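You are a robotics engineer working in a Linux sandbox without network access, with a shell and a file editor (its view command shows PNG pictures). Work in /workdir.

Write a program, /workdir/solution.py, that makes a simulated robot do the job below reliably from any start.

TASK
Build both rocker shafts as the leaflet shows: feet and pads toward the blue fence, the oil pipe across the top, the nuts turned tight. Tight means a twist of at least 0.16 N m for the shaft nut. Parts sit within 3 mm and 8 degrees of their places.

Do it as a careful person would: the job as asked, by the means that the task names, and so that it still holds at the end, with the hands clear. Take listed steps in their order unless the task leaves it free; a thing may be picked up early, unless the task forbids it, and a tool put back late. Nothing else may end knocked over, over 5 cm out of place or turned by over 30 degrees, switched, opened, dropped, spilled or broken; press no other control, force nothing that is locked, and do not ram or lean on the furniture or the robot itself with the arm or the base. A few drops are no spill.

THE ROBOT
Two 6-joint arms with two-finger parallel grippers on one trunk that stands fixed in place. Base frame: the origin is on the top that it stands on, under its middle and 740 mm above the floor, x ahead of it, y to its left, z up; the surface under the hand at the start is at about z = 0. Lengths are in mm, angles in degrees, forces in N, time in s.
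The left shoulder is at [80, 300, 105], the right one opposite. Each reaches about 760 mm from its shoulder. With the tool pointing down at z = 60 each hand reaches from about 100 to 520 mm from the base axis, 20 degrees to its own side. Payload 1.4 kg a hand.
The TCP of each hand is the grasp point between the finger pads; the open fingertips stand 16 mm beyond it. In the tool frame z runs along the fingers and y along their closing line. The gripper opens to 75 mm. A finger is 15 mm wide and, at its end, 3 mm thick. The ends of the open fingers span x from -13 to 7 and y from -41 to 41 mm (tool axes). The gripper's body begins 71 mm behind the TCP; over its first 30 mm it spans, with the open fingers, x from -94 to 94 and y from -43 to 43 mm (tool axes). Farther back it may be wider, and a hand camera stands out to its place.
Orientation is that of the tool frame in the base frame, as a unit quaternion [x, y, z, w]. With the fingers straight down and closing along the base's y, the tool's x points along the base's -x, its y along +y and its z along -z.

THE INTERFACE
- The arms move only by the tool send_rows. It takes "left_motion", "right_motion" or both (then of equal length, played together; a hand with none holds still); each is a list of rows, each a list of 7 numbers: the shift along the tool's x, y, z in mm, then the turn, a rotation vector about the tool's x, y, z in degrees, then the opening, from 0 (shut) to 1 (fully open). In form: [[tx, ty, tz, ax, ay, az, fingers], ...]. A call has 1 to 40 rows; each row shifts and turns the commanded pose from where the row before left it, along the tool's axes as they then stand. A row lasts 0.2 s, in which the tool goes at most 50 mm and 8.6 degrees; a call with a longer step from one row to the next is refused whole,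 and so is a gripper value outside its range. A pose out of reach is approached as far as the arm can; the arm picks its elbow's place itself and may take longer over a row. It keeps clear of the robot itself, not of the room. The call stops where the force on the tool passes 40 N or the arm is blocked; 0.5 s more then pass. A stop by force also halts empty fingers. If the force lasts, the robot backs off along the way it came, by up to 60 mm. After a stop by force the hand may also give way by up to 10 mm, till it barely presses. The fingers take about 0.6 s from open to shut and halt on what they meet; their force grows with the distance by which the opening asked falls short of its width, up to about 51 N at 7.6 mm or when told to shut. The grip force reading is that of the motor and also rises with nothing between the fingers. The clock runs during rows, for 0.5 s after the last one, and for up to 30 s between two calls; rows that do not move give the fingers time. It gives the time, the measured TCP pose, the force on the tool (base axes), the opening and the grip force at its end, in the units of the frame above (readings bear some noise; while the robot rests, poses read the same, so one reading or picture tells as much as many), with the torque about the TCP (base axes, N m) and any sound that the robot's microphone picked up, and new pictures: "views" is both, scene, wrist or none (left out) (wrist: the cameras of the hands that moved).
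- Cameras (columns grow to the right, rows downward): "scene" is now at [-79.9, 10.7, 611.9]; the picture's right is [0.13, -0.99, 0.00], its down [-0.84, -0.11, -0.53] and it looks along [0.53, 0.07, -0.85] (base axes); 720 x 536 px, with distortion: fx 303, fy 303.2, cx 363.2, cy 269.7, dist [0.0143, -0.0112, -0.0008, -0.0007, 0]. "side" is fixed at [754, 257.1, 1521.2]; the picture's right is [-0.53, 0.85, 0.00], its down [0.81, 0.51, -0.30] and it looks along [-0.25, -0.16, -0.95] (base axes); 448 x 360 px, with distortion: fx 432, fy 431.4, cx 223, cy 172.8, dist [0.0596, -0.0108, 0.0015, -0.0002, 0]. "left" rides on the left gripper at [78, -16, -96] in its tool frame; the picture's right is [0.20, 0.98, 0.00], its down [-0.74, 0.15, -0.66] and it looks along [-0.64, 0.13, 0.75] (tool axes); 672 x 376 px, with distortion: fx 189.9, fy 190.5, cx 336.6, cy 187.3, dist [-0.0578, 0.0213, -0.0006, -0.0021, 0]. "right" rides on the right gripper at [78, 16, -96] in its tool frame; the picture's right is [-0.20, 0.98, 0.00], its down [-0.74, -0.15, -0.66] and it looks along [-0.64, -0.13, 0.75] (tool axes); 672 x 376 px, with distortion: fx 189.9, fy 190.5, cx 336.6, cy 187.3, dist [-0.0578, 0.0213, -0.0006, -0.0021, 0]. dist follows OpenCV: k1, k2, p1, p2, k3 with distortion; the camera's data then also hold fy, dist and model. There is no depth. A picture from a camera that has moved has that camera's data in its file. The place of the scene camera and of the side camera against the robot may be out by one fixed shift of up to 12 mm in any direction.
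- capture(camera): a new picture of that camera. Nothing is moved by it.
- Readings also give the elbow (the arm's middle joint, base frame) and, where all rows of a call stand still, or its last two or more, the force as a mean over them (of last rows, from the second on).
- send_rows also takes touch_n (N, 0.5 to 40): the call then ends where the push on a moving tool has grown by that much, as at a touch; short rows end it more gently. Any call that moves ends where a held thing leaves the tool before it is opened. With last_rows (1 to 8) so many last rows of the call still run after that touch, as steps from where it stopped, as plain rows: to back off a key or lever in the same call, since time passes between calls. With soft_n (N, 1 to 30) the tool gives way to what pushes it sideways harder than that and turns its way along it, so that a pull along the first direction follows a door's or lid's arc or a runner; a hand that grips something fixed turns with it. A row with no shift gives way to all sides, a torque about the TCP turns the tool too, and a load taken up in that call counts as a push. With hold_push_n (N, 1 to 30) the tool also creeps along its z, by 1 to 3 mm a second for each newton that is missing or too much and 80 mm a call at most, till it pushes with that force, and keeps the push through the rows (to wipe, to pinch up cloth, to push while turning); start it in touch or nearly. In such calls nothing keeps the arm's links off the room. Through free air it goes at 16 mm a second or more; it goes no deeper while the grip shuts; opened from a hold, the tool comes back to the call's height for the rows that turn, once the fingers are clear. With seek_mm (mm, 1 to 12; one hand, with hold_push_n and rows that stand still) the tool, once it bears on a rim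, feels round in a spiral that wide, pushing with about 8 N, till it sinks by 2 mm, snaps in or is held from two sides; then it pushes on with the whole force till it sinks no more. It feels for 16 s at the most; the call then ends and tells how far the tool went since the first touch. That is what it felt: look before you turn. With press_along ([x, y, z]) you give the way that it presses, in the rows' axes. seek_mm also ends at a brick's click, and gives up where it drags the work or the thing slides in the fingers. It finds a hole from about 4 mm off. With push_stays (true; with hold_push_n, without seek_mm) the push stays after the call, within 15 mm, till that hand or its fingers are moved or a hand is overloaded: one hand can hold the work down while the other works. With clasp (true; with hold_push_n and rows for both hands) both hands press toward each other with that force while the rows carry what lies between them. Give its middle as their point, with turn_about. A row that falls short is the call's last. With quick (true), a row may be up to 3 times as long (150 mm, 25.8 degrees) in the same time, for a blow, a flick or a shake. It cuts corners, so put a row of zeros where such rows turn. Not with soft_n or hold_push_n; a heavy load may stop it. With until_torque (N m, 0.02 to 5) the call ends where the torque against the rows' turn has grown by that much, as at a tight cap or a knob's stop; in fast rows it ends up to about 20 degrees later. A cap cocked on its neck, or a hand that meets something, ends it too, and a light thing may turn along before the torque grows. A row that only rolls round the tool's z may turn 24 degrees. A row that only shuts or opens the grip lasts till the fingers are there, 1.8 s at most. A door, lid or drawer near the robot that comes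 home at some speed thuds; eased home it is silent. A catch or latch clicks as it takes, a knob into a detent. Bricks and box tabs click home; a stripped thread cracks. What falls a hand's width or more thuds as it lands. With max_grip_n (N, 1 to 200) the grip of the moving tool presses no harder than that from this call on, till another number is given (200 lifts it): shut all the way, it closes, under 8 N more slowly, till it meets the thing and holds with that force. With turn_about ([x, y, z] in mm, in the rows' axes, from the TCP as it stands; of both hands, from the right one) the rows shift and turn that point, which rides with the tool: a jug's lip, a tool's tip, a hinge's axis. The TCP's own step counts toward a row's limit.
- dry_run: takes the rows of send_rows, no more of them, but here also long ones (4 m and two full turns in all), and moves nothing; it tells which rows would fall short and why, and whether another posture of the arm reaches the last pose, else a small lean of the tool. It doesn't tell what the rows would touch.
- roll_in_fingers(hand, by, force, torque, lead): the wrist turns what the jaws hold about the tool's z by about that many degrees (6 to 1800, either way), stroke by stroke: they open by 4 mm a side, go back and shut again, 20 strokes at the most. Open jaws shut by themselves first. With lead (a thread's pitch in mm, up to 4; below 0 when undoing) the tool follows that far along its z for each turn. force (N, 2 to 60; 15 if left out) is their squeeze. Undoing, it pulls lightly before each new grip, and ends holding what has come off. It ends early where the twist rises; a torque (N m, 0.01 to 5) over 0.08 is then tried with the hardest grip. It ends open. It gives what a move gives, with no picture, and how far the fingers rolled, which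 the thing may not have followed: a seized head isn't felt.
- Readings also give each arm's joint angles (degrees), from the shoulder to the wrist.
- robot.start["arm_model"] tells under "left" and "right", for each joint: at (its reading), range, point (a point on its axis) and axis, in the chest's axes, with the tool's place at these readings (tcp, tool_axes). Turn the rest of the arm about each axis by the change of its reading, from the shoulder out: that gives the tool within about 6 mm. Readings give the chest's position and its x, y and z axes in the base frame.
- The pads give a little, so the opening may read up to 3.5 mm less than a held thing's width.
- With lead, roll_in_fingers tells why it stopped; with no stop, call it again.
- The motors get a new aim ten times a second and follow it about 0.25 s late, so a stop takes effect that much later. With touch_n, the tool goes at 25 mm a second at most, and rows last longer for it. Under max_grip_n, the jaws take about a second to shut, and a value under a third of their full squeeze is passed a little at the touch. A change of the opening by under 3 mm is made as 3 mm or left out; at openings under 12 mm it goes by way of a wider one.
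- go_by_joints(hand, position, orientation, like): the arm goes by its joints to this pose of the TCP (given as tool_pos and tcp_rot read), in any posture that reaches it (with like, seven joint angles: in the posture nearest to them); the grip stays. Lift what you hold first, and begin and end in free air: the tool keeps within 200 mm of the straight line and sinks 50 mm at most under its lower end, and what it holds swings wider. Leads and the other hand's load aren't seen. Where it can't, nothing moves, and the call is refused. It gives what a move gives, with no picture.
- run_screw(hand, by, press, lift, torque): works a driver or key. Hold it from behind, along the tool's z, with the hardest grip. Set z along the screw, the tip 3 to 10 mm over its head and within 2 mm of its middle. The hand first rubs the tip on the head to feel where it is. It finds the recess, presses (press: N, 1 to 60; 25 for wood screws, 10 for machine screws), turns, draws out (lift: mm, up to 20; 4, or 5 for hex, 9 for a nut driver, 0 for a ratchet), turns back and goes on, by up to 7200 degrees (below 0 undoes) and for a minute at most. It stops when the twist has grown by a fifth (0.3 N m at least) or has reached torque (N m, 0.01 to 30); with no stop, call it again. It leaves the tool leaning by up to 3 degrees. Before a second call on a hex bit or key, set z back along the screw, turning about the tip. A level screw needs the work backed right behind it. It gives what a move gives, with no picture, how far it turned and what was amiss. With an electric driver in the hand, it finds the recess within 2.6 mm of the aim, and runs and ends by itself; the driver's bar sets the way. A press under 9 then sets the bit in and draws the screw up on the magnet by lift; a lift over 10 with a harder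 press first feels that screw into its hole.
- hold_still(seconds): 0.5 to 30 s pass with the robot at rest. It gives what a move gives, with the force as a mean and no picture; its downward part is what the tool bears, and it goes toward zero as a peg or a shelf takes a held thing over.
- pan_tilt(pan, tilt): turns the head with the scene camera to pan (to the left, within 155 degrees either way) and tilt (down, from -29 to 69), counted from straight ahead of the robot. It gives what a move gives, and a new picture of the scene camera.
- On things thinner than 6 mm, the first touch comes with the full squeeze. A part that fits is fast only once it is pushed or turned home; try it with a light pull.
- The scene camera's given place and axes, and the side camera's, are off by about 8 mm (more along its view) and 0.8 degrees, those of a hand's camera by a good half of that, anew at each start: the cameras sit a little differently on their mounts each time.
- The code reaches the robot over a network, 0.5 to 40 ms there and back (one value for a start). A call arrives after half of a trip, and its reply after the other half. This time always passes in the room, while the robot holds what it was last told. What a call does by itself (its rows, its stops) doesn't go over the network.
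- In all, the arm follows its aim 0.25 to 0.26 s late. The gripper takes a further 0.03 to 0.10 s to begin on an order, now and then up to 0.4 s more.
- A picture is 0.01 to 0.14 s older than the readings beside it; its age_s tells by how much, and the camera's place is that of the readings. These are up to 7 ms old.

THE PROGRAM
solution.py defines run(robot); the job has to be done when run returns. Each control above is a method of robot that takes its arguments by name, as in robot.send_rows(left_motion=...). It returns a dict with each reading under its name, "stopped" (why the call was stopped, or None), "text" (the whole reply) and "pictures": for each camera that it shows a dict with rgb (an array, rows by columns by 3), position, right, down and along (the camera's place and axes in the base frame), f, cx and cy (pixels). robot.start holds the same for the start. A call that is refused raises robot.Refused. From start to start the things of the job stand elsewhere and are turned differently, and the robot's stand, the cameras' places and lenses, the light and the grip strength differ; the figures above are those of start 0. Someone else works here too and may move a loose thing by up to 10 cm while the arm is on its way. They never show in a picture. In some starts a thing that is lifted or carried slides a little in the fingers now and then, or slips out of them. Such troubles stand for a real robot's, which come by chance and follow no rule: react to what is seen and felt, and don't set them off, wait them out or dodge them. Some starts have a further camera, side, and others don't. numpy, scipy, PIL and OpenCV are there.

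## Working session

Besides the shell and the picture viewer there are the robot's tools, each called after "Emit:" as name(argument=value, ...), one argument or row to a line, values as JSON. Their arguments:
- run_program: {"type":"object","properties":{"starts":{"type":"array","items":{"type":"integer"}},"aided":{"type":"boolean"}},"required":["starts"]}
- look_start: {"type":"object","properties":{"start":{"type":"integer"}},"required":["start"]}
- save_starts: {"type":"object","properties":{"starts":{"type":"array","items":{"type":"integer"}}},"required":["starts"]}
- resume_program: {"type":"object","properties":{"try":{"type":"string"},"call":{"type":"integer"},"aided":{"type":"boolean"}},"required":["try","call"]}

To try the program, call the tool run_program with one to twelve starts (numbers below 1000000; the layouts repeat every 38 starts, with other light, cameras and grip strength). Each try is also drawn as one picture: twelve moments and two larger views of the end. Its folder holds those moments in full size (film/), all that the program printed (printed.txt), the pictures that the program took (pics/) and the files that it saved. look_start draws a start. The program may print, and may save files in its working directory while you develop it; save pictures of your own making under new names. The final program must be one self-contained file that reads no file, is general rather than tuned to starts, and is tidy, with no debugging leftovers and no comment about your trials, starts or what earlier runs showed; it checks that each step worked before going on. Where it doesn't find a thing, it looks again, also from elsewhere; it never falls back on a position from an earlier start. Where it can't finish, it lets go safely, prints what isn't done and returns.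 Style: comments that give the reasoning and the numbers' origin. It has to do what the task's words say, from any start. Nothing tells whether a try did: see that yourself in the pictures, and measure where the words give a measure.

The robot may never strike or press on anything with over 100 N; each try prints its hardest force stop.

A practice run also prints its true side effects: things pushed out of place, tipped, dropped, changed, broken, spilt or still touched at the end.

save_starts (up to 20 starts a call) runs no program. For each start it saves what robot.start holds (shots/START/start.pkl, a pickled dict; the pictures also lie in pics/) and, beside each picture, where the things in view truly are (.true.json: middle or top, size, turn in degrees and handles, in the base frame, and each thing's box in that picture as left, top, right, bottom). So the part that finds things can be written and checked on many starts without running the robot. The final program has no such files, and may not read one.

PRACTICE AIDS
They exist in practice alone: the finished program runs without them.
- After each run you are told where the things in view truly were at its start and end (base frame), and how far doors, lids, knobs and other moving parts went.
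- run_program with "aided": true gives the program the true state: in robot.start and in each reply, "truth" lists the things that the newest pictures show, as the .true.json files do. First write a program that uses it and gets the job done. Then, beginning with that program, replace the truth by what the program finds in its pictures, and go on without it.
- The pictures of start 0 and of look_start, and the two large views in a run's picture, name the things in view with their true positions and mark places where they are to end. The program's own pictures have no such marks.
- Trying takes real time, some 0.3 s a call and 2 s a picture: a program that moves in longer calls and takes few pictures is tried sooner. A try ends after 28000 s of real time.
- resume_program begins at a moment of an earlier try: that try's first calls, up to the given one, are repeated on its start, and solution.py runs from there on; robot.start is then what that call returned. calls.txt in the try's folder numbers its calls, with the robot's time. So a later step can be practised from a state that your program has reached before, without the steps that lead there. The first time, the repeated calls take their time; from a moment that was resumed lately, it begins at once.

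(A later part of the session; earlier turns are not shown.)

```bash
cd /workdir; cat src/i_moves.py
```

```text
# ----------------------------------------------------------------------------
# What a hand does with a part.
# ----------------------------------------------------------------------------
CLOSE_SEARCH = ((1.5, 1000, 1.0),)
CLOSE_WIDTHS = (1.5, 1.2, 0.9, 0.7, 0.6, 0.6)
TIGHT = 0.16        # N m, as asked; twice that is applied, since the reading is a rough one
THREAD_PITCH = 1.75     # an M12 thread: the nut is 19 mm across its flats
SQUARE_GAP, SQUARE_SHORT = 42.0, 12.0   # to push a rocker true: the opening, and the run-up
NUT_HOME = 5.0      # a nut that stops higher than this over the pipe is merely stuck

# The bores have only half a millimetre of play, less than the arm can aim. So a part comes down
# tilted and a little off, is swept across till its low rim catches the shaft, which centres it,
# and is then righted. Columns: height over the shaft's rim, shift toward the hand, tilt (near
# side low), shift to the left, roll (left side low), swing about the shaft.
ROUND_ENTRY = [(3, 2.5, 7, 0, 0, 0), (-5, 2.5, 7, 0, 0, 0), (-7, -4, 7, 0, 0, 0), (-14, -2, 0, 0, 0, 0),
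               (-20, 0, 0, 0, 0, 0)]
ENTRIES = {
    # The foot passes the fence by under a millimetre, so this sweep runs along the fence.
    PEDESTAL: [(6, 3, -1, 0, 0, 0), (-4, 3, -1, 0, 0, 0), (-6, 0, -1, 2, 4, 0), (-7, -2, 0, 2, 5, 0),
               (-8, -2, 0, -4, 5, 0), (-14, -1, 0, -2, 0, 0), (-20, 0, 0, 0, 0, 0)],
    # The near eye goes on first, then the far one is swung across its stud.
    PIPE: [(3, 2, 4, 0, 0, 0), (-4, 2, 4, 0, 0, 0), (-5, -3, 4, 0, 0, 0), (-8, -1, 3, 0, 3, 1.2),
           (-11, 0, 0.5, 0, 3, 1.2), (-12, 0, 0, 0, 3, -1.2), (-15, 0, 0, 0, 0, -0.5), (-19, 0, 0, 0, 0, 0)],
    NUT: [(3, 2, 8, 0, 0, 0), (-4, 2, 8, 0, 0, 0), (-5, -3, 8, 0, 0, 0), (-8, -1.5, 0, 0, 0, 0),
          (-10, 0, 0, 0, 0, 0)]}


def heading_of(tool):
    """The way that the hand faces; the closing line lies across it."""
    return np.degrees(np.arctan2(-tool[0, 1], tool[1, 1]))


class Hand(Arm):
    """An arm with its load: kind is the part that it holds, hold the tool's pose in that part's frame."""

    def __init__(self, robot, hand):
        super().__init__(robot, hand)
        self.kind, self.hold, self.width = None, None, 0.0
        self.source = None      # where the load lay

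    @property
    def part(self):
        return self.tool @ inv(self.hold)

    def load_balls(self):
        return None if self.kind is None else carried(inv(self.hold), self.kind.balls)

    def grips(self):
        """The pads give a little, so the opening reads up to 3.5 mm under the part's width."""
        return self.width - 5 < self.gap < self.width + 3.5

    def see_load(self, view, spread, blockers=()):
        """Correct the hold by a picture. The pads leave the part free along and about the heading's
        level and upright axes only, and a loose fit would lock on the wrong rim; hence the spreads."""
        middle = flat(0, 0, self.kind.middle, heading_of(self.hold))

        def fit_from(sunk, tilt, spread):
            camera = inv(self.hold @ self.mount) @ middle @ nudge((0, 0, -sunk, 0, tilt, 0))
            return Fit(view, self.kind.shape, lambda x: camera @ nudge(x) @ inv(middle),
                       np.multiply(spread, [1, 0.3, 1.5, 0.3, 1.5, 2]), blockers)

        fit = fit_from(0, 0, spread).search(((1.5, 1000, 0.8),)).refine(CLOSE_WIDTHS)
        # It may have slid in the fingers; that has to be plain to be believed.
        slid = max((fit_from(sunk, tilt, 1.5).refine(CLOSE_WIDTHS[:3]) for sunk in (-2.5, 0, 2.5, 5, 8)
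                    for tilt in (-20, -10, 0, 10, 20)), key=Fit.evidence).refine(CLOSE_WIDTHS[2:])
        note("  load", fit.x, fit.support, fit.evidence(), "slid", six(inv(fit.frame_of(fit.x) @ middle) @ slid.frame_of(slid.x) @ middle), slid.support, slid.evidence(), fit=fit)
        if slid.evidence() > 1.2 * fit.evidence() + 1.5:
            fit = slid
        if fit.support < 0.45:
            raise Trouble("the %s doesn't sit in the fingers as it should" % self.kind.name)
        self.hold = inv(self.mount @ fit.frame_of(fit.x))

    def take(self, part, turn_by, hold, room):
        """Pick a loose part up; it is looked at twice on the way, as it may have been moved."""
        kind = part.kind
        frame = part.frame @ flat(0, 0, 0, turn_by)
        self.travel(self.chain.solve(hover(hold.at(frame))), room)
        self.grip(min(FULL_GAP, hold.width + SPARE))
        for free, search in (((6, 6, 12 if kind is NUT else 6), ((3, 3000, 1.2), (1.5, 1500, 0.4))),
                             ((1.5, 1.5, 2), CLOSE_SEARCH)):
            view = self.look()
            fit = self.sight(view, kind.shape, frame, free[:2] + (free[2] if kind.period else 1e-3,), search=search)
            doubt = colour_doubt(Part(kind, view.frame @ fit.frame_of(fit.x)), view, against_bench(view))
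            note("  see", kind.name, fit.x, fit.support, "colour", doubt, fit=fit)
            if fit.support < FOUND or doubt > 0.3:
                raise Trouble("the %s isn't where it was" % kind.name)
            frame = self.source = self.learn(fit)
            target = hold.at(frame)
            if self.tool[2, 3] > target[2, 3] + HOVER / 2:
                self.glide(shifted(target, (0, 0, 24)), shifted(target, (0, 0, 2)))
                if self.tool[2, 3] > target[2, 3] + 10:
                    raise Trouble("the fingers met something beside the %s" % kind.name)
            self.settle(target, 1.5 if self.tool[2, 3] > target[2, 3] - 1 else 1.0)
        # The closing fingers push the part to the middle between them.
        grasp = inv(frame) @ self.tool
        self.hold = grasp @ pose(at=(0, (inv(grasp) @ hold.middle)[1], 0))
        self.width = hold.width
        self.grip(0)
        note("  grasp off", six(inv(target) @ self.tool), "gap", self.gap)
        if not self.grips():
            raise Trouble("the fingers missed the %s" % kind.name)
        self.kind = kind
        self.glide(shifted(self.tool, (0, 0, 20)), hover(self.tool))
        self.see_load(self.look(), 1.5)

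    def let_go(self, spare):
        """The arm is eased first: opened under load, it would spring on against the work."""
        self.rest_command()
        self.kind = None
        self.grip(min(FULL_GAP, self.width + spare))

    def set_down(self, frame, room):
        """Put the load on the bench; gives the pose in which it lies."""
        target = frame @ self.hold
        self.travel(self.chain.solve(hover(target)), room, self.load_balls())
        self.glide(shifted(target, (0, 0, 24)), shifted(target, (0, 0, 7)))
        if frame[2, 3] > 0:     # the rack's ridges are only 10 mm wide
            self.settle(shifted(target, (0, 0, 5)), 1.0)
        self.glide(shifted(target, (0, 0, -3)), stride=5)
        lies = self.part
        note("  set down", six(inv(frame) @ lies))
        if lies[2, 3] > frame[2, 3] + 8 and frame is not self.source:
            raise Trouble("something is in the way on the bench")
        self.let_go(SPARE)
        self.glide(shifted(self.tool, (0, 0, 24)), hover(self.tool), stride=12)
        return flat(*lies[:2, 3], frame[2, 3], yaw_of(lies))

    def aim(self, work):
        """One picture gives the load's place in the hand and the hand's place at the fixture."""
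        view = self.look()
        self.see_load(view, 1, work.blockers(self.part))
        work.sight(self, view)

    def thread(self, work, seat, drop, room):
        """Put the load on its shaft or stud, lower it to drop over its seat and let it go."""
        kind = self.kind
        on_stud = kind in (PIPE, NUT)
        rim = STUD_TOP if on_stud else SHOULDER_Z
        heading = heading_of(inv(work.fixture) @ seat @ self.hold)
        x = (inv(work.fixture) @ seat)[0, 3]
        if kind is PIPE:
            heading = 180 * round(heading / 180)
            x = SHAFT_X[heading != 0]
        axis = work.fixture @ flat(x, 0, 0, 90 if kind is PEDESTAL else heading)
        level = shifted(seat, (0, 0, -seat[2, 3]))

        def at(z, back=0, tilt=0, side=0, roll=0, swing=0):
            return (axis @ pose(turn(2, swing) @ turn(1, -tilt) @ turn(0, -roll), (-back, side, z))
                    @ inv(axis) @ level @ self.hold)

        def height():
            return self.part[2, 3]

        self.travel(self.chain.solve(at(OVER_STUD, 0, 3)), room, self.load_balls())
        self.aim(work)
        self.settle(at(STUD_TOP + 8, 0, 3), 1.5)
        ready = (STUD_TOP + 5, 1.5, 3) if on_stud else (SHOULDER_Z + 12, 1.5, 2)
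        if not on_stud:
            self.glide(at(STUD_TOP - 6, 0, 2), at(*ready), stride=6)
            if height() > STUD_TOP - 6:
                raise Trouble("the %s didn't go over the stud" % kind.name)
        entry = np.array(ENTRIES.get(kind, ROUND_ENTRY), float) + (rim, 0, 0, 0, 0, 0)
        # Should it miss, the next tries go a little to either side.
        for back, side in ((0, 0), (0, 0), (0, 1.5), (0, -1.5), (1.5, 0), (-1.5, 0)):
            self.aim(work)
            self.settle(at(*ready, side), 1.0)
            self.glide(*[at(*step) for step in entry + (0, back, 0, side, 0, 0)], stride=4)
            note("  entry", six(inv(level) @ self.part), self.force)
            if height() < rim - (4 if kind is NUT else 9):
                break
            self.glide(at(rim + 4), at(*ready), stride=6)
        else:
            raise Trouble("the %s doesn't go on" % kind.name)
        last = seat[2, 3] + drop
        if kind is not NUT:
            for z in np.linspace(height(), last, int(max(0, height() - last) / 30) + 2)[1:]:
                self.glide(at(z))
                note("  down", z, six(inv(level) @ self.part), self.force)
                if height() > z + 8:
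                    break       # the hand holds it against the shaft; let go, it slides freely
        self.let_go(LET_GO)
        self.glide(at(OVER_STUD), stride=14)

    def squaring_pose(self, seat, room):
        """A mark and the pose in which both fingertips touch a rocker's front, either side of the hub."""
        gap, short = SQUARE_GAP, SQUARE_SHORT
        pitches = np.arange(25, 60, 5.0)
        back = np.c_[FINGER_BACK, 0 * FINGER_Z, FINGER_Z]
        tools = []
        for rot in attitude(90, pitches):
            # The tips reach 9 mm down the rocker's side, which stands 8.7 mm before the shaft.
            edge = back @ rot.T
            reach = np.interp(edge[0, 2] + np.array([0, 9]), edge[:, 2], edge[:, 1]).max()
            tools.append(seat @ pose(rot, (0, -8.7 - reach, 5 - edge[0, 2])))
        way = seat[:3, 1]
        marks = np.minimum(*[comfort(self.chain, room, shifted(np.array(tools), -d * way), gap)
                             for d in (short, 45)])
        return marks.max(), tools[marks.argmax()]

    def square(self, work, seat, tool, airspace):
        """Push a rocker true on its shaft."""
        gap, short, way = SQUARE_GAP, SQUARE_SHORT, seat[:3, 1]
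        self.grip(gap)
        self.travel(self.chain.solve(shifted(tool, -45 * way)), airspace)
        work.sight(self, self.look())
        self.glide(shifted(tool, -short * way))
        self.settle(shifted(tool, -short * way), 1.2)
        self.glide(shifted(tool, 3 * way), stride=3)
        note("  square", 180 - lean_of(tool), six(inv(tool) @ self.tool), self.force)
        self.glide(shifted(tool, -45 * way))

    def see_nut(self, work, frame, spread):
        """The pose of a nut on its stud, from about this one; spread is that of its height."""
        off = work.measure(self, Part(NUT, frame), spread)
        if off is None:
            raise Trouble("the nut isn't on its stud")
        return frame @ flat(0, 0, *off[2:])

    def tighten(self, work, seat, hold, headings, room):
        """Run a nut down in strokes and turn it tight. Gives the twist.

        The wrist can't point straight down at this height, so the whole hand swings round the stud.
        """
        first, last = headings
        self.width, friction = hold.width, 0.15

        def at(z, heading):
            return seat @ flat(0, 0, z - seat[2, 3], heading) @ hold.tool

        def heading():
            return wrap(heading_of(inv(seat) @ self.tool) - 90) + 90

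        def swing(z, to, **options):
            return self.glide(*[at(z, h) for h in np.linspace(
                heading(), to, int(abs(to - heading()) / 10) + 2)[1:]], **options)

        def close_on(z, to):
            swing(z, to, stride=45)
            self.settle(at(z, to), 2, 2)
            self.grip(0)
            if not self.grips():
                raise Trouble("the fingers missed the nut")

        self.grip(hold.width + NUT_SPARE)
        self.travel(self.chain.solve(at(OVER_STUD, first)), room)
        nut = self.see_nut(work, shifted(seat, (0, 0, 8)), 5)
        self.glide(at(nut[2, 3], first))
        for stroke in range(70):
            # A free nut is turned square by the closing fingers, so any heading will do for it.
            close_on(nut[2, 3], first)
            met = swing(nut[2, 3] - 1.5, last, stride=45, until_torque=0.22)
            note("  stroke", stroke, heading(), self.torque, met, self.gap)
            friction = friction if met else self.torque[2]
            self.let_go(NUT_SPARE)
            nut = shifted(nut, (0, 0, -THREAD_PITCH * (first - heading()) / 360))
            if met or stroke % 4 == 0:
                nut = self.see_nut(work, nut, 2)
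            if not met or nut[2, 3] > seat[2, 3] + NUT_HOME:
                continue
            # That stop lets the arm spring back, which may loosen the nut. So the last bit is done
            # slowly, from a fresh grip on the flats, and the arm is only eased after it.
            close_on(nut[2, 3], first + 10 - (first + 10 - yaw_of(inv(seat) @ nut)) % 60)
            for by in (2, 3.5, 5, 6.5, 8, 10, 12):
                swing(nut[2, 3], max(heading() - by, last - 10), stride=6)
                twist = self.torque[2] - friction
                note("  tight", by, heading(), self.torque, self.gap)
                if twist > 2 * TIGHT:
                    break
            self.let_go(NUT_SPARE)
            if twist > 2 * TIGHT:
                self.glide(at(OVER_STUD, heading()), stride=12)
                return twist
        raise Trouble("the nut doesn't come home")
```

```bash
cd /workdir; cat src/j_job.py
```

```text
# ----------------------------------------------------------------------------
# The job.
# ----------------------------------------------------------------------------
# The leaflet's steps, each for the IN and the EX shaft.
LAYERS = [(PEDESTAL, PEDESTAL), (WASHER, WASHER), (INLET, EXHAUST), (SLEEVE, SLEEVE),
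          (INLET, EXHAUST), (WASHER, WASHER), (PEDESTAL, PEDESTAL), (PIPE,), (NUT, NUT)]
STEPS = [(kind, shaft) for layer in LAYERS for shaft, kind in enumerate(layer)]
ROCKERS = (INLET, EXHAUST)
RAISED = np.array([0.0, -10, 76, 79, 0, 0])     # the hand ahead, 280 mm up: over all but the leaflet
ASKEW = 4.0         # a rocker that is turned by more is set true; 8 degrees are allowed
GOOD = 12.0         # a mark from which a part is taken straight to its shaft
TRIES = 7


class Work:
    """The fixture, and the parts that are on it so far."""

    def __init__(self, fixture):
        self.fixture, self.fitted, self.tops = fixture, [], [SEAT_Z, SEAT_Z]

    def seat(self, kind, shaft):
        return self.fixture @ flat(0 if kind is PIPE else SHAFT_X[shaft], 0, self.tops[shaft])

    def add(self, part, shaft):
        self.fitted.append(part)
        for k in (0, 1) if part.kind is PIPE else (shaft,):
            self.tops[k] += part.kind.height

    def blocks(self):
        return (fixture_blocks(self.fixture) + [b for x in SHAFT_X for b in shaft_blocks(self.fixture, x)]
                + [b for part in self.fitted for b in part.kind.blocks(part.frame)])

    def blockers(self, frame=np.eye(4), without=None):
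        """The fitted parts and, last, the fixture, with their poses in this frame."""
        return [(shape, inv(frame) @ at) for shape, at in
                [(part.kind.shape, part.frame) for part in self.fitted if part is not without]
                + [(fixture_shape(), self.fixture)]]

    def sight(self, arm, view, search=((2, 800, 1.0),)):
        """Correct the arm by the fixture's edges in a picture of its camera; tells whether it could."""
        blockers = self.blockers(self.fixture)[:-1]
        if arm.kind is not None:
            blockers.append((arm.kind.shape, inv(self.fixture) @ arm.part))
        fit = arm.sight(view, fixture_shape(self.tops), self.fixture, blockers=blockers, search=search)
        note("  fixture", fit.x[:6], fit.support, fit.count, fit=fit)
        good = fit.support > FOUND + 0.05 and fit.count > 40
        if good:
            arm.learn(fit)
        return good

    def measure(self, arm, part, spread=1.0):
        """How far a part is off its seat (x, y, z, yaw), or None if a picture doesn't show it there."""
        view, kind = arm.look(), part.kind
        self.sight(arm, view)
        camera, blockers = inv(view.frame) @ part.frame, self.blockers(part.frame, part)
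        fit = Fit(view, kind.shape, lambda x: camera @ flat(*np.moveaxis(x, -1, 0)),
                  [0.6, 0.6, spread, 25 if kind is NUT else 9 if kind in ROCKERS else 1], blockers)
        fit.search(((1.5, 3000, 1.0),)).refine(CLOSE_WIDTHS)
        # The edges of a thin washer are much like those of the part under it; its brass isn't.
        doubt = colour_doubt(Part(kind, part.frame @ flat(*fit.x)), view, against_bench(view),
                             in_sight(inv(camera)[:3, 3], kind.face, blockers))
        note("  seated", kind.name, part.frame[2, 3], fit.x, fit.support, fit.count, "colour", doubt, fit=fit)
        return fit.x if fit.support > FOUND and (kind is not WASHER or doubt < 0.2) else None


class Job:
    def __init__(self, robot):
        self.robot = robot
        self.arms = {hand: Hand(robot, hand) for hand in SIDE}
        self.work, self.bench, self.busy, self.head_error = None, None, None, np.eye(4)
        self.setbacks = []

    def room(self, without=None):
        """What is there to keep clear of."""
        return Room(self.work.blocks() + [b for part in self.bench.parts if part is not without
                                          for b in part.kind.blocks(part.frame)], self.bench.big, self.setbacks)

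    def airspace(self):
        """The room for travelling: loose parts may have been moved, so all the bench is kept clear of."""
        return Room(self.work.blocks() + [post(0, 0, 2000, 28)], self.bench.big)

    def use(self, arm):
        """One arm works at a time, and the other is parked."""
        if self.busy not in (None, arm):
            self.busy.travel(self.busy.parking, self.airspace(), self.busy.load_balls())
        if arm not in (None, self.busy):
            arm.command = None      # a stop of the other arm may have reset it
        self.busy = arm
        return arm

    # Looking round.
    def head_view(self, pan, tilt):
        return self.without_arms(View(self.robot.pan_tilt(pan=pan, tilt=tilt)["pictures"]["scene"]))

    def without_arms(self, view, own=None):
        """The view with the robot masked; own is the arm that carries the camera."""
        view.cover_blocks(TRUNK[1:])
        for arm in self.arms.values():
            if arm is own:
                view.cover_balls(arm.balls()[len(body_balls(arm.hand)):])
            else:
                view.cover_balls(arm.balls() + (0, 0, 0, 8))
                view.cover(place(inv(view.frame) @ arm.tool, finger_balls(arm.gap + 20)[:, :3]))
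        return view

    def head_views(self):
        """The whole bench: its sides with the arms raised ahead, its middle with the arms parked."""
        self.use(None)
        for arm in self.arms.values():
            arm.command = None
            arm.go_through([np.r_[arm.q[0], RAISED[1:]], RAISED])
        sides = [self.head_view(pan, 55) for pan in (60, -60)]
        for arm in self.arms.values():
            arm.command = None
            arm.go_through([np.r_[arm.parking[0], RAISED[1:]], arm.parking])
        return [self.head_view(pan, tilt) for pan, tilt in ((0, 55), (30, 50), (-30, 50))] + sides

    def overlook(self, views):
        self.bench.unseen[:] = 1
        for view in views:
            view.frame = view.frame @ self.head_error
            view.cover_blocks(self.work.blocks())
            self.bench.map_things(view)
        for view in views:
            self.bench.take_in(view, 4.0)

    def take_in(self, arm, view):
        view.cover_blocks(self.work.blocks())
        self.bench.take_in(self.without_arms(view, arm), 2.8)

    def prepare(self):
        """Find the fixture, learn where the arms truly are, and find the parts."""
        support = 0.0
        for _ in range(2):
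            views = self.head_views()
            for view in views:
                if support < 0.6:
                    found = find_fixture(view)
                    note("find", found[0], found[1][:2, 3] if found[0] else "")
                    if found[0] > support:
                        support, fixture, self.head_error = found
            if support > 0.4:
                break
        else:
            raise Trouble("the fixture isn't in sight")
        self.work, self.bench = Work(fixture), Bench(fixture)
        self.overlook(views)
        for arm in self.arms.values():
            self.calibrate(arm)
        self.survey()

    def calibrate(self, arm):
        """Look at the fixture from five postures, each time that in which the arm is least sure."""
        points = place(self.work.fixture, np.array([(x, y, z) for x in (-110, 0, 100)
                                                    for y, z in ((-40, 17), (27, 145), (27, 17), (-12, 90))], float))
        postures, quality = lookouts(arm, self.airspace(), points, 5, np.ones(12), self.work.blockers(), 45)
        shown = (quality > 0).sum(1)
        postures, good = list(postures[shown >= min(8, np.sort(shown)[-10:].min())]), 0
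        note("calibrate", arm.hand, len(postures))
        for _ in range(min(9, len(postures))):
            marks = ([np.trace(arm.chain.doubt(q)[:3, :3]) for q in postures] if good else
                     -norm((postures - np.median(postures, 0)) * JOINT_TRAVEL, axis=1))
            self.use(arm).travel(postures.pop(np.argmax(marks)), self.airspace())
            view = arm.look()
            good += self.work.sight(arm, view, ((3, 1000, 1.2), (1.5, 600, 0.4)) if good else (
                (6, 4000, 1.2), (4, 2000, 0.5), (2.5, 1500, 0.25), (1.5, 1000, 0.1)))
            if good > 2:
                self.take_in(arm, view)
            if good == 5:
                return
        if not good:
            raise Trouble("the %s hand's camera doesn't find the fixture" % arm.hand)

    def turn_camera_on(self, points, sizes, weights, blockers, move=False):
        """Bring a hand camera to where it shows most of these balls; gives that arm."""
        best = (-1.0, None, None)
        for arm in sorted(self.arms.values(), key=lambda arm: arm is not self.busy):
            postures, quality = lookouts(arm, self.airspace(), points, sizes, weights, blockers)
            # Short ways are preferred, and so is the arm that is out already.
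            ways = norm((postures - arm.q) * JOINT_TRAVEL, axis=1)
            marks = quality @ weights * (1 if arm is self.busy else 0.7) / (1 + ways / 3000 + 0.15 * (ways > 0))
            marks[ways < 60] *= not move
            if marks.max() > best[0]:
                best = (marks.max(), arm, postures[marks.argmax()])
            if best[0] > 0.75 * weights.sum():
                break
        _, arm, posture = best
        note("lookout", arm.hand, best[0] / weights.sum(), norm((posture - arm.q) * JOINT_TRAVEL))
        if (posture != arm.q).any():
            self.use(arm).travel(posture, self.airspace())
        if arm.opening < FULL_GAP:
            self.use(arm).grip(FULL_GAP)
        return arm

    def survey(self, kind=None):
        """Look round with the hands till the parts that are still needed, or those of one kind, are
        known for sure."""
        bench = self.bench
        needed = Counter(k for k, _ in STEPS[len(self.work.fitted):])
        cells = BENCH[::4, ::4].reshape(-1, 3) + (0, 0, 10)
        cells = cells[(Room(self.work.blocks() + TRUNK, bench.big).gaps(np.c_[cells, 0 * cells[:, 0]], False) > 5)
                      & (cells[:, 0] > 20) & (np.min([norm(cells - b, axis=1) for b in BASE.values()], 0) < 800)]
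        for _ in range(14):
            seen = Counter(part.kind for part in bench.parts)
            sure = Counter(part.kind for part in bench.parts if part.trust >= 1)
            open_kinds = [k for k in ([kind] if kind else KINDS) if sure[k] != needed[k]]
            doubtful = [part for part in bench.parts if part.trust < 1 or sure[part.kind] > needed[part.kind]]
            note("survey", [(k.name[:3], seen[k], sure[k], needed[k]) for k in open_kinds])
            if not open_kinds:
                break
            discs = np.vstack([np.zeros((0, 3))] + [part.outline() for part in doubtful])
            points = np.vstack([cells, np.c_[discs[:, :2], np.full(len(discs), 15)]])
            # Missing parts are sought near the work first; a doubtful part counts like 60 such cells.
            near = 1 / (1 + (norm(cells - self.work.fixture[:3, 3], axis=1) / 480) ** 6)
            weights = np.r_[near * (1.5 if any(seen[k] < needed[k] for k in open_kinds) else 0.05),
                            [(60 if part.kind in open_kinds else 10) * min(part.trust, 1) ** 3 / len(part.kind.discs)
                             for part in doubtful for _ in part.kind.discs]]
            weights = weights * bench.look_up(bench.unseen, points)
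            arm = self.turn_camera_on(points, np.r_[np.full(len(cells), 20), discs[:, 2] + 10], weights,
                                      self.work.blockers(), True)
            view = arm.look()
            self.work.sight(arm, view)
            self.take_in(arm, view)

    # Planning.
    def free_spots(self, kind, without, count):
        """Poses on the bench with room all round for a part of this kind."""
        draw = np.random.default_rng(len(self.work.fitted))
        spots = np.c_[draw.uniform(120, 520, 2000), draw.uniform(-450, 450, 2000), np.zeros(2000),
                      np.full(2000, (norm(kind.discs[:, :2], axis=1) + kind.discs[:, 2]).max())]
        gaps = self.room(without).gaps(spots, bench=False)
        spots = spots[(gaps > 22) & self.bench.is_bare(spots)][:count]
        return flat(*spots[:, :3].T, draw.uniform(0, 360, len(spots)))

    def plan(self, kind, seat):
        """The best way to get a part of this kind onto the seat.

        Gives the loose part, the arm, the turn that it takes the part by, the hold, and either the
        pose on the shaft with the drop, or a place on the bench from where it can be taken better.
        """
        parts = [part for part in self.bench.parts if part.kind is kind]
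        if not parts:
            raise Trouble("no %s is in sight" % kind.name)
        parts = [part for part in parts if part.trust >= min(1, max(other.trust for other in parts))]
        arms = list(self.arms.values())
        shaft = {arm: shaft_marks(arm.chain, self.room(), kind, seat) for arm in arms}
        source = {(part, arm): bench_marks(arm.chain, self.room(part), kind, part.frame[None])[0]
                  for part in parts for arm in arms}
        best = (-np.inf, None)
        for (part, arm), marks in source.items():
            if part.frame[2, 3] > 0:    # the rack runs along the fence; closing aslant would pinch it
                marks[np.abs(wrap(kind.turns + yaw_of(inv(seat) @ part.frame), 90)) > 18] = -np.inf
            mark, k = best_of(marks.max(0) + shaft[arm][0].max(0) + (arm is self.busy))
            i = shaft[arm][0][:, k].argmax()
            if mark > best[0]:
                best = (mark, (part, arm, kind.turns[marks[:, k].argmax()], kind.holds[k],
                               seat @ flat(0, 0, 0, kind.turns[i]), shaft[arm][1][i, k]))
        ideal = 25 + max(marks.max() for marks, _ in shaft.values())
        note("plan", kind.name, "direct", best[0], "ideal", ideal)
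        for part in parts if best[0] < ideal - GOOD else ():
            room, spots = self.room(part), self.free_spots(kind, part, 150 if len(kind.turns) < 3 else 40)
            onward = np.max([(bench_marks(arm.chain, room, kind, spots, shaft[arm][0].max(0))
                              + shaft[arm][0].max(0)).max((1, 2)) for arm in arms], 0)
            spots, onward = spots[np.argsort(-onward)[:30]], -np.sort(-onward)[:30]
            for arm in arms:
                taken = source[part, arm]
                marks = np.minimum(bench_marks(arm.chain, room, kind, spots, taken.max(0)), taken.max(0))
                mark, spot, i, k = best_of(np.minimum(marks + ideal - 25, onward[:, None, None])
                                           + 0.1 * (marks + onward[:, None, None]) - 5 - GOOD / 2)
                if mark > best[0]:
                    best = (mark, (part, arm, kind.turns[taken[:, k].argmax()], kind.holds[k],
                                   spots[spot] @ flat(0, 0, 0, kind.turns[i]), None))
        if best[1] is None:
            raise Trouble("no %s can be reached" % kind.name)
        note("  chosen", best[0], best[1][1].hand, best[1][0].frame[:2, 3], "pitch", best[1][3].pitch,
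             "heading", heading_of(best[1][3].tool), "to", best[1][4][:2, 3], yaw_of(best[1][4]), "drop", best[1][5])
        return best[1]

    # Doing.
    def put_on(self, kind, seat):
        """Bring a part to its shaft, by way of a better place on the bench where that is needed."""
        for _ in range(4):
            self.survey(kind)
            part, arm, turn_by, hold, goal, drop = self.plan(kind, seat)
            self.bench.parts.remove(part)
            self.use(arm).take(part, turn_by, hold, self.airspace())
            if drop is not None:
                return arm.thread(self.work, goal, drop, self.airspace())
            self.bench.parts.append(Part(kind, arm.set_down(goal, self.airspace()), 1.0))
        raise Trouble("the %s can't be got into a good grip" % kind.name)

    def inspect(self, part):
        """How far a part is off its seat, or None if it isn't there from two points of view."""
        kind = part.kind
        if kind is NUT:     # it may be anywhere on its thread
            part = Part(NUT, shifted(part.frame, (0, 0, 8)))
        rims = kind.shape.points[(kind.shape.radii == 0) & (kind.shape.points[:, 2] > kind.height / 2)]
        # A rocker's turn shows in its ends.
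        weights = 1 + (kind in ROCKERS) * np.abs(rims[:, 0]) / 10
        for move in (False, True):
            arm = self.turn_camera_on(place(part.frame, rims), 4, weights, self.work.blockers(without=part), move)
            off = self.work.measure(arm, part, 5 if kind is NUT else 1)
            if off is not None and (kind is NUT or abs(off[2]) < 2.5):
                return off
        return None

    def set_true(self, part, off):
        """A rocker is free on its shaft and may turn as it slides down."""
        for _ in range(3):
            if off is None or abs(off[3]) < ASKEW:
                break
            ways = {arm: arm.squaring_pose(part.frame, self.room()) for arm in self.arms.values()}
            arm = max(ways, key=lambda arm: ways[arm][0] + 3 * (arm is self.busy))
            if np.isfinite(ways[arm][0]):
                self.use(arm).square(self.work, part.frame, ways[arm][1], self.airspace())
                off = self.inspect(part)
        return off

    def tighten(self, seat):
        ways = {arm: widest_swing(arm.chain, self.room(), seat) for arm in self.arms.values()}
        arm = max(ways, key=lambda arm: ways[arm][0])
        note("  swing", arm.hand, ways[arm][0], ways[arm][1].pitch, ways[arm][2])
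        twist = self.use(arm).tighten(self.work, seat, *ways[arm][1:], self.airspace())
        print("A nut is tight, at %.2f N m." % twist)

    def recover(self):
        """Get the hand clear and empty; what it still holds goes back to where it lay."""
        arm = self.busy
        if arm is None:
            return
        if arm.bound_for is not None:
            self.setbacks.append((arm.hand, arm.chain.tool(arm.bound_for)))
        if arm.kind is None or not arm.grips():
            arm.let_go(max(LET_GO, arm.opening - arm.width))
        arm.back_out()
        if arm.kind is not None:
            self.bench.parts.append(Part(arm.kind, arm.set_down(arm.source, self.airspace()), 0.5))

    def step(self, kind, shaft):
        """One step of the leaflet. After any trouble the bench is looked at anew."""
        part = Part(kind, self.work.seat(kind, shaft))
        for tries in range(TRIES):
            try:
                off = None
                if tries:
                    self.recover()
                    self.overlook(self.head_views())
                    if kind is NUT or sum(other.kind is kind for other in self.bench.parts) < sum(
                            k is kind for k, _ in STEPS[len(self.work.fitted):]):
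                        off = self.inspect(part)    # a part that got away may have gone home by itself
                if off is None:
                    self.put_on(kind, part.frame)
                    off = self.inspect(part)
                if off is None:
                    raise Trouble("the %s isn't on its seat" % kind.name)
                if kind is NUT:
                    self.tighten(part.frame)
                self.work.add(part, shaft)
                return
            except Trouble as trouble:
                print("Trying again, as %s." % trouble)
                note("TROUBLE", trouble)
        raise Trouble("the %s couldn't be fitted" % kind.name)

    def check_rockers(self):
        """Set all the rockers true; gives those that aren't."""
        askew = []
        for part in [part for part in self.work.fitted if part.kind in ROCKERS]:
            try:
                off = self.set_true(part, self.inspect(part))
            except Trouble as trouble:
                note("TROUBLE", trouble)
                off = None
                self.recover()
            if off is None or abs(off[3]) > 7:
                askew.append(part)
        return askew


def run(robot):
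    job = Job(robot)
    try:
        job.prepare()
        for kind, shaft in STEPS:
            if (kind, shaft) == (NUT, 0):
                job.check_rockers()     # while nothing clamps them
            job.step(kind, shaft)
        for part in job.check_rockers():
            print("Not done: an %s couldn't be set true." % part.kind.name)
    except Trouble as trouble:
        left = STEPS[len(job.work.fitted) if job.work else 0:]
        print("Stopped, as %s. Not fitted: %s." % (trouble, ", ".join(kind.name for kind, _ in left)))
    try:
        job.recover()
        job.use(None)
    except Trouble as trouble:
        print("The arm isn't parked, as %s." % trouble)
```

```bash
cd /workdir; cat dev/h.py; cat dev/mk2.sh; cat dev/all.sh; cat dev/t18.py; cat dev/t19.py; cat /tmp/t19.txt | head -80
```

```text
# ---- dev harness
import pickle,time,io,zlib,traceback
np.set_printoptions(suppress=True,linewidth=200,precision=1)
LOG=[]; CALLS=[]; NOTES=[]; SNAP={}
def note(*a,fit=None,parts=None):
    if parts is not None and hasattr(parts[0],'log'):
        l=parts[0].log; l['mask']=np.packbits(parts[0].mask); l['frame']=parts[0].frame.copy(); l['tag']+=' find'
        l['px']=np.vstack([np.zeros((0,2))]+[parts[0].project(place(p.frame,p.kind.shape.points[::2])) for p in parts[1]]); l['found']=[(p.kind.name,p.frame,p.trust,p.features) for p in parts[1]]
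    s=' '.join('%.2f'%x if isinstance(x,(float,np.floating)) else str(x) for x in a)
    NOTES.append('%4d p%-3d %s'%(CALLS[-1]['n'] if CALLS else 0,len(LOG)-1,s))
    if fit is not None and hasattr(fit.view,'log'):
        l=fit.view.log; l['px']=np.vstack([l.get('px',np.zeros((0,2))),fit.visible(fit.x)[1]]); l['tag']=(l['tag']+' '+str(a[0]).strip())[:28]
def look(self):
    p=self.robot.capture(camera=self.hand)['pictures'][self.hand]
    v=View(p); v.cover_gripper(self.mount,self.gap); v.frame=self.tool@self.mount
    p=dict(p); p['jpg']=cv2.imencode('.webp',p.pop('rgb'),[cv2.IMWRITE_WEBP_QUALITY,101])[1]
    LOG.append(dict(cam=self.hand,h=self.hand,tag='',pic=p,frame=v.frame.copy(),mount=self.mount,gap=self.gap,q=self.q.copy(),n=CALLS[-1]['n'],
       chain=dict(vars(self.chain)),kind=self.kind and self.kind.name,hold=self.hold)); v.log=LOG[-1]
    return v
Arm.look=look
class Spy:
    def __init__(s,robot,n=0): s.r=robot; s.start=robot.start; s.Refused=robot.Refused; s.n=n
    def __getattr__(s,name):
        def call(**k):
            out=getattr(s.r,name)(**k); s.n+=name!='dry_run'
            CALLS.append(dict(n=s.n,name=name,args=k,out={a:b for a,b in out.items() if a!='pictures'}))
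            if out.get('stopped'): note('STOP',out['stopped'])
            if 'scene' in out.get('pictures',{}):
                p=dict(out['pictures']['scene']); p['jpg']=cv2.imencode('.webp',p.pop('rgb'),[cv2.IMWRITE_WEBP_QUALITY,101])[1]; LOG.append(dict(cam='scene',tag='scene',pic=p,n=s.n))
            return out
        return call
_send=Arm.send
def send(self,commands,**o):
    try: return _send(self,commands,**o)
    finally: CALLS[-1].update(h=self.hand,cmds=np.array(commands),motors=self.motors.copy(),tool=self.tool)
Arm.send=send
CLS=lambda:{k:v for k,v in globals().items() if isinstance(v,type) and v.__module__==Arm.__module__}
def freeze(o):
    if isinstance(o,Kind): return ('@kind',o.name)
    if isinstance(o,Spy): return ('@robot',)
    if type(o).__name__ in CLS(): return ('@obj',type(o).__name__,id(o),{k:freeze(v) for k,v in vars(o).items() if k not in ('tones','slants','rgb','log')})
    if isinstance(o,list): return [freeze(x) for x in o]
    if isinstance(o,dict): return {k:freeze(v) for k,v in o.items()}
    return o.copy() if isinstance(o,np.ndarray) else o
def thaw(o,robot,seen):
    if isinstance(o,tuple) and o and isinstance(o[0],str) and o[0][:1]=='@':
        if o[0]=='@kind': return [k for k in KINDS if k.name==o[1]][0]
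        if o[0]=='@robot': return robot
        if o[2] not in seen: seen[o[2]]=x=object.__new__(CLS()[o[1]]); vars(x).update({k:thaw(v,robot,seen) for k,v in o[3].items()})
        return seen[o[2]]
    if isinstance(o,list): return [thaw(x,robot,seen) for x in o]
    if isinstance(o,dict): return {k:thaw(v,robot,seen) for k,v in o.items()}
    return o
def snap(job): SNAP[job.robot.n]=zlib.compress(pickle.dumps(freeze(job)),1); note('SNAP',job.robot.n,len(job.work.fitted),'clock',[c['out']['clock'] for c in CALLS if 'clock' in c['out']][-1:])
def restore(robot,run,n):
    job=thaw(pickle.loads(zlib.decompress(pickle.load(open('/workdir/runs/%s/log.pkl'%run,'rb'))['snap'][n])),robot,{})
    for a in job.arms.values(): a.command=None; a.bound_for=None
    vars(job).setdefault('setbacks',[])
    return job
def save(**k):
    pickle.dump(dict(log=LOG,calls=CALLS,snap=SNAP,**k),open('log.pkl','wb')); open('notes.txt','w').write('\n'.join(NOTES)+'\n')
_head=Job.head_view
def head_view(s,*a):
    v=_head(s,*a); v.log=LOG[-1]; return v
Job.head_view=head_view
_step,_run,_check=Job.step,run,Job.check_rockers
UPTO=99; RESUME=None; JOB=[]
def step(s,kind,shaft):
    JOB[:]=[s]; s.asked=getattr(s,'asked',0)+1
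    if s.asked<=len(s.work.fitted): return
    snap(s)
    if len(s.work.fitted)>=UPTO: raise Trouble('enough')
    _step(s,kind,shaft)
def check(s):
    if s.asked<len(s.work.fitted): return []
    snap(s); return _check(s)
Job.step,Job.check_rockers=step,check
def run(robot):
    spy=Spy(robot,RESUME[1] if RESUME else 0)
    if RESUME:
        Job.__init__=lambda s,r:vars(s).update(vars(restore(r,*RESUME)),asked=0); Job.prepare=lambda s:None
    try: _run(spy)
    except Exception: note('CRASH',traceback.format_exc()); raise
    finally: save(fixture=JOB and JOB[0].work.fixture,parts=JOB and [(p.kind.name,p.frame,p.trust) for p in JOB[0].bench.parts])
#!/bin/bash
cat /workdir/src/[a-y]_*.py "$@" > /workdir/solution.py
#!/bin/bash
cd /workdir/dev; export OMP_NUM_THREADS=1
echo "$@" | tr ' ' '\n' | xargs -P 2 -I{} sh -c 'python t12.py {} > /tmp/sim{}.txt 2>&1'
exec(open("/workdir/dev/lib.py").read())
for f in ('h','sim'): exec(compile(open(f'/workdir/dev/{f}.py').read(),f+'.py','exec'))
FX=pickle.load(open('fixtures.pkl','rb')); CH={h:Chain(h) for h in SIDE}
def world(s):
    w=Work(FX[s]); parts=true_parts(s); b=Bench(FX[s]); v=View(start(s)['pictures']['scene']); v.cover_blocks(w.blocks()); b.map_things(v); return w,parts,b
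if __name__=='__main__':
  for s in range(38):
    w,parts,b=world(s); out=[]
    for p in parts:
        later=[o for o in parts if o is not p and [k for k,_ in STEPS].index(o.kind)>=[k for k,_ in STEPS].index(p.kind) and o.kind is not p.kind or (o is not p and o.kind in (WASHER,PEDESTAL,INLET,EXHAUST) and p.kind not in (PIPE,NUT))]
        room=Room(w.blocks()+[x for o in later for x in o.kind.blocks(o.frame)],b.big)
        m=max(bench_marks(CH[h],room,p.kind,p.frame[None]).max() for h in SIDE)
        if m<14: f=inv(w.fixture)@p.frame; out.append('%s %.0f fx(%d,%d) yaw %d r=%d'%(p.kind.name[:3],m,*f[:2,3],yaw_of(f),min(norm(p.frame[:2,3]-x[:2]) for x in BASE.values())))
    if out: print(s,' | '.join(out))
from t18 import *
rng=np.random.default_rng(0)
def marks(ch,room,T,gap,up=35):
    m=comfort(ch,room,T,gap); g=np.isfinite(m); m[g]=np.minimum(m[g],comfort(ch,room,shifted(T[g],(0,0,up)-12*T[g][:,:3,2]*(1,1,0)),gap)); return m
def grasps(p,grips,N,pit,roll):
    out=[]
    for x,y,hd,play,w in grips:
        R=turn(2,hd+rng.uniform(-play,play,N)+rng.choice(p.kind.turns,N))@turn(0,rng.uniform(-roll,roll,N))@turn(1,180-rng.uniform(*pit,N))
        tip=R@np.array([2,0,16.]); out.append((p.frame@pose(R,np.array([x,y,5+abs(R[0,2,1])*0])+(0,0,1)*np.abs(R[:,2,1:2])*(w/2+10)-tip),w+16))
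    return out
G={PEDESTAL:[(0,0,90,10,34),(0,0,270,12,34),(0,6,0,5,46.4),(0,6,180,5,46.4)],INLET:[(0,0,0,25,34),(0,0,180,25,34)],PIPE:[(0,0,0,10,8)],NUT:[(0,0,0,15,19)],SLEEVE:[(0,0,0,8,28)]}; G[EXHAUST]=G[INLET]
X={INLET:[(x,0,h,10,16) for x in (-33,23) for h in (0,180)],PIPE:[(x,0,h,pl,w) for x,pl,w in ((-45,10,8),(45,10,8),(-65,60,28),(65,60,28)) for h in (0,)]}; X[EXHAUST]=X[INLET]
for s in range(38):
    w,parts,b=world(s); out=[]
    for p in parts:
        if p.kind is WASHER: continue
        order=[k for k,_ in STEPS]; later=[o for o in parts if o is not p and (order.index(o.kind)>=order.index(p.kind) or p.kind not in (PIPE,NUT))]
        room=Room(w.blocks()+[x for o in later for x in o.kind.blocks(o.frame)])
        m=max(bench_marks(CH[h],room,p.kind,p.frame[None]).max() for h in SIDE)
        if m<14:
            f=inv(w.fixture)@p.frame; best=lambda gs:max([-np.inf]+[marks(CH[h],room,T,g).max() for T,g in gs for h in SIDE])
            hooks=[]
            for x,_ in p.kind.bores:
                N=3000; R=turn(2,rng.uniform(0,360,N))@turn(1,180-60*np.sqrt(rng.random(N)))@turn(2,rng.uniform(0,360,N)); hooks.append((p.frame@pose(R,(x,0,p.kind.height-6)-R@np.array([2,0,16.])),0))
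            print(s,'%s fx(%d,%d) yaw %d r=%d'%(p.kind.name[:3],*f[:2,3],yaw_of(f),min(norm(p.frame[:2,3]-x[:2]) for x in BASE.values())),'now %.0f neg %.0f roll %.0f extra %.0f all %.0f hook %.0f'%(m,best(grasps(p,G[p.kind],500,(-30,48),0)),best(grasps(p,G[p.kind],1500,(-30,48),15)),best(grasps(p,X.get(p.kind,[]),500,(-30,48),0)),best(grasps(p,X.get(p.kind,[]),1500,(-30,48),25)),best(hooks)),flush=True)
0 exh fx(-109,-246) yaw 125 r=150 now -inf neg 18 roll 25 extra -inf all 25 hook 25
1 inl fx(-2,172) yaw 112 r=533 now -inf neg -inf roll 25 extra 17 all 25 hook 25
2 inl fx(-211,-169) yaw -45 r=133 now -inf neg 22 roll 23 extra 24 all 24 hook 25
4 inl fx(-125,-202) yaw 169 r=104 now -inf neg -inf roll 22 extra 18 all 25 hook 25
5 inl fx(-146,72) yaw 100 r=381 now -inf neg -inf roll 17 extra -inf all 25 hook 25
5 nut fx(-36,100) yaw 12 r=424 now -inf neg 20 roll 21 extra -inf all -inf hook 22
6 inl fx(-15,189) yaw 98 r=545 now 11 neg 16 roll 23 extra 19 all 25 hook 25
7 inl fx(-352,-214) yaw 15 r=159 now -inf neg 24 roll 24 extra 25 all 25 hook 24
7 ped fx(446,-97) yaw 26 r=157 now -inf neg 24 roll 24 extra -inf all -inf hook 25
8 inl fx(-210,-197) yaw -141 r=130 now -inf neg 13 roll 20 extra -inf all 21 hook 22
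10 inl fx(-173,-184) yaw -69 r=134 now -inf neg 13 roll 25 extra 17 all 25 hook 25
10 pip fx(11,183) yaw -103 r=518 now -inf neg 17 roll 25 extra 25 all 25 hook 25
11 inl fx(-411,82) yaw 121 r=775 now -inf neg -inf roll -inf extra -inf all -inf hook -inf
12 inl fx(-207,-149) yaw 70 r=160 now -inf neg 24 roll 24 extra 24 all 25 hook 24
12 pip fx(-48,-192) yaw 66 r=156 now -inf neg 25 roll 25 extra 25 all 25 hook 25
13 exh fx(-285,-228) yaw 53 r=164 now -inf neg 21 roll 22 extra 21 all 23 hook 24
14 inl fx(-113,-160) yaw 100 r=145 now -inf neg 23 roll 23 extra 20 all 25 hook 23
15 ped fx(468,-139) yaw -28 r=139 now -inf neg 23 roll 23 extra -inf all -inf hook 22
15 exh fx(-355,-191) yaw -115 r=179 now -inf neg 23 roll 24 extra 22 all 24 hook 25
17 ped fx(26,116) yaw -179 r=451 now -inf neg -inf roll 25 extra -inf all -inf hook 25
17 inl fx(-43,-248) yaw -131 r=171 now -inf neg 23 roll 24 extra 24 all 24 hook 25
17 pip fx(-153,157) yaw -168 r=551 now -inf neg 25 roll 25 extra 25 all 25 hook 25
18 pip fx(36,191) yaw -81 r=563 now -inf neg -inf roll -inf extra 25 all 25 hook 25
19 exh fx(-366,119) yaw 46 r=693 now -inf neg -inf roll -inf extra -inf all -inf hook 25
19 pip fx(-93,152) yaw 10 r=549 now -inf neg 21 roll 25 extra 25 all 25 hook 25
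19 nut fx(-24,95) yaw 11 r=467 now -inf neg -inf roll 19 extra -inf all -inf hook 25
21 pip fx(-101,102) yaw 18 r=425 now -inf neg 17 roll 23 extra 25 all 25 hook 25
23 ped fx(91,122) yaw 169 r=437 now 14 neg 18 roll 23 extra -inf all -inf hook 25
23 ped fx(134,-157) yaw -138 r=154 now -inf neg 22 roll 25 extra -inf all -inf hook 25
26 pip fx(-77,-157) yaw -81 r=153 now -inf neg 19 roll 25 extra 25 all 25 hook 25
28 exh fx(-196,-139) yaw -95 r=158 now -inf neg 24 roll 24 extra 25 all 25 hook 25
31 inl fx(-277,-194) yaw 127 r=155 now -inf neg 24 roll 24 extra 25 all 25 hook 24
32 ped fx(398,-168) yaw 49 r=146 now -inf neg 24 roll 23 extra -inf all -inf hook 23
33 exh fx(-350,-153) yaw -39 r=165 now -inf neg 25 roll 25 extra 25 all 25 hook 24
```

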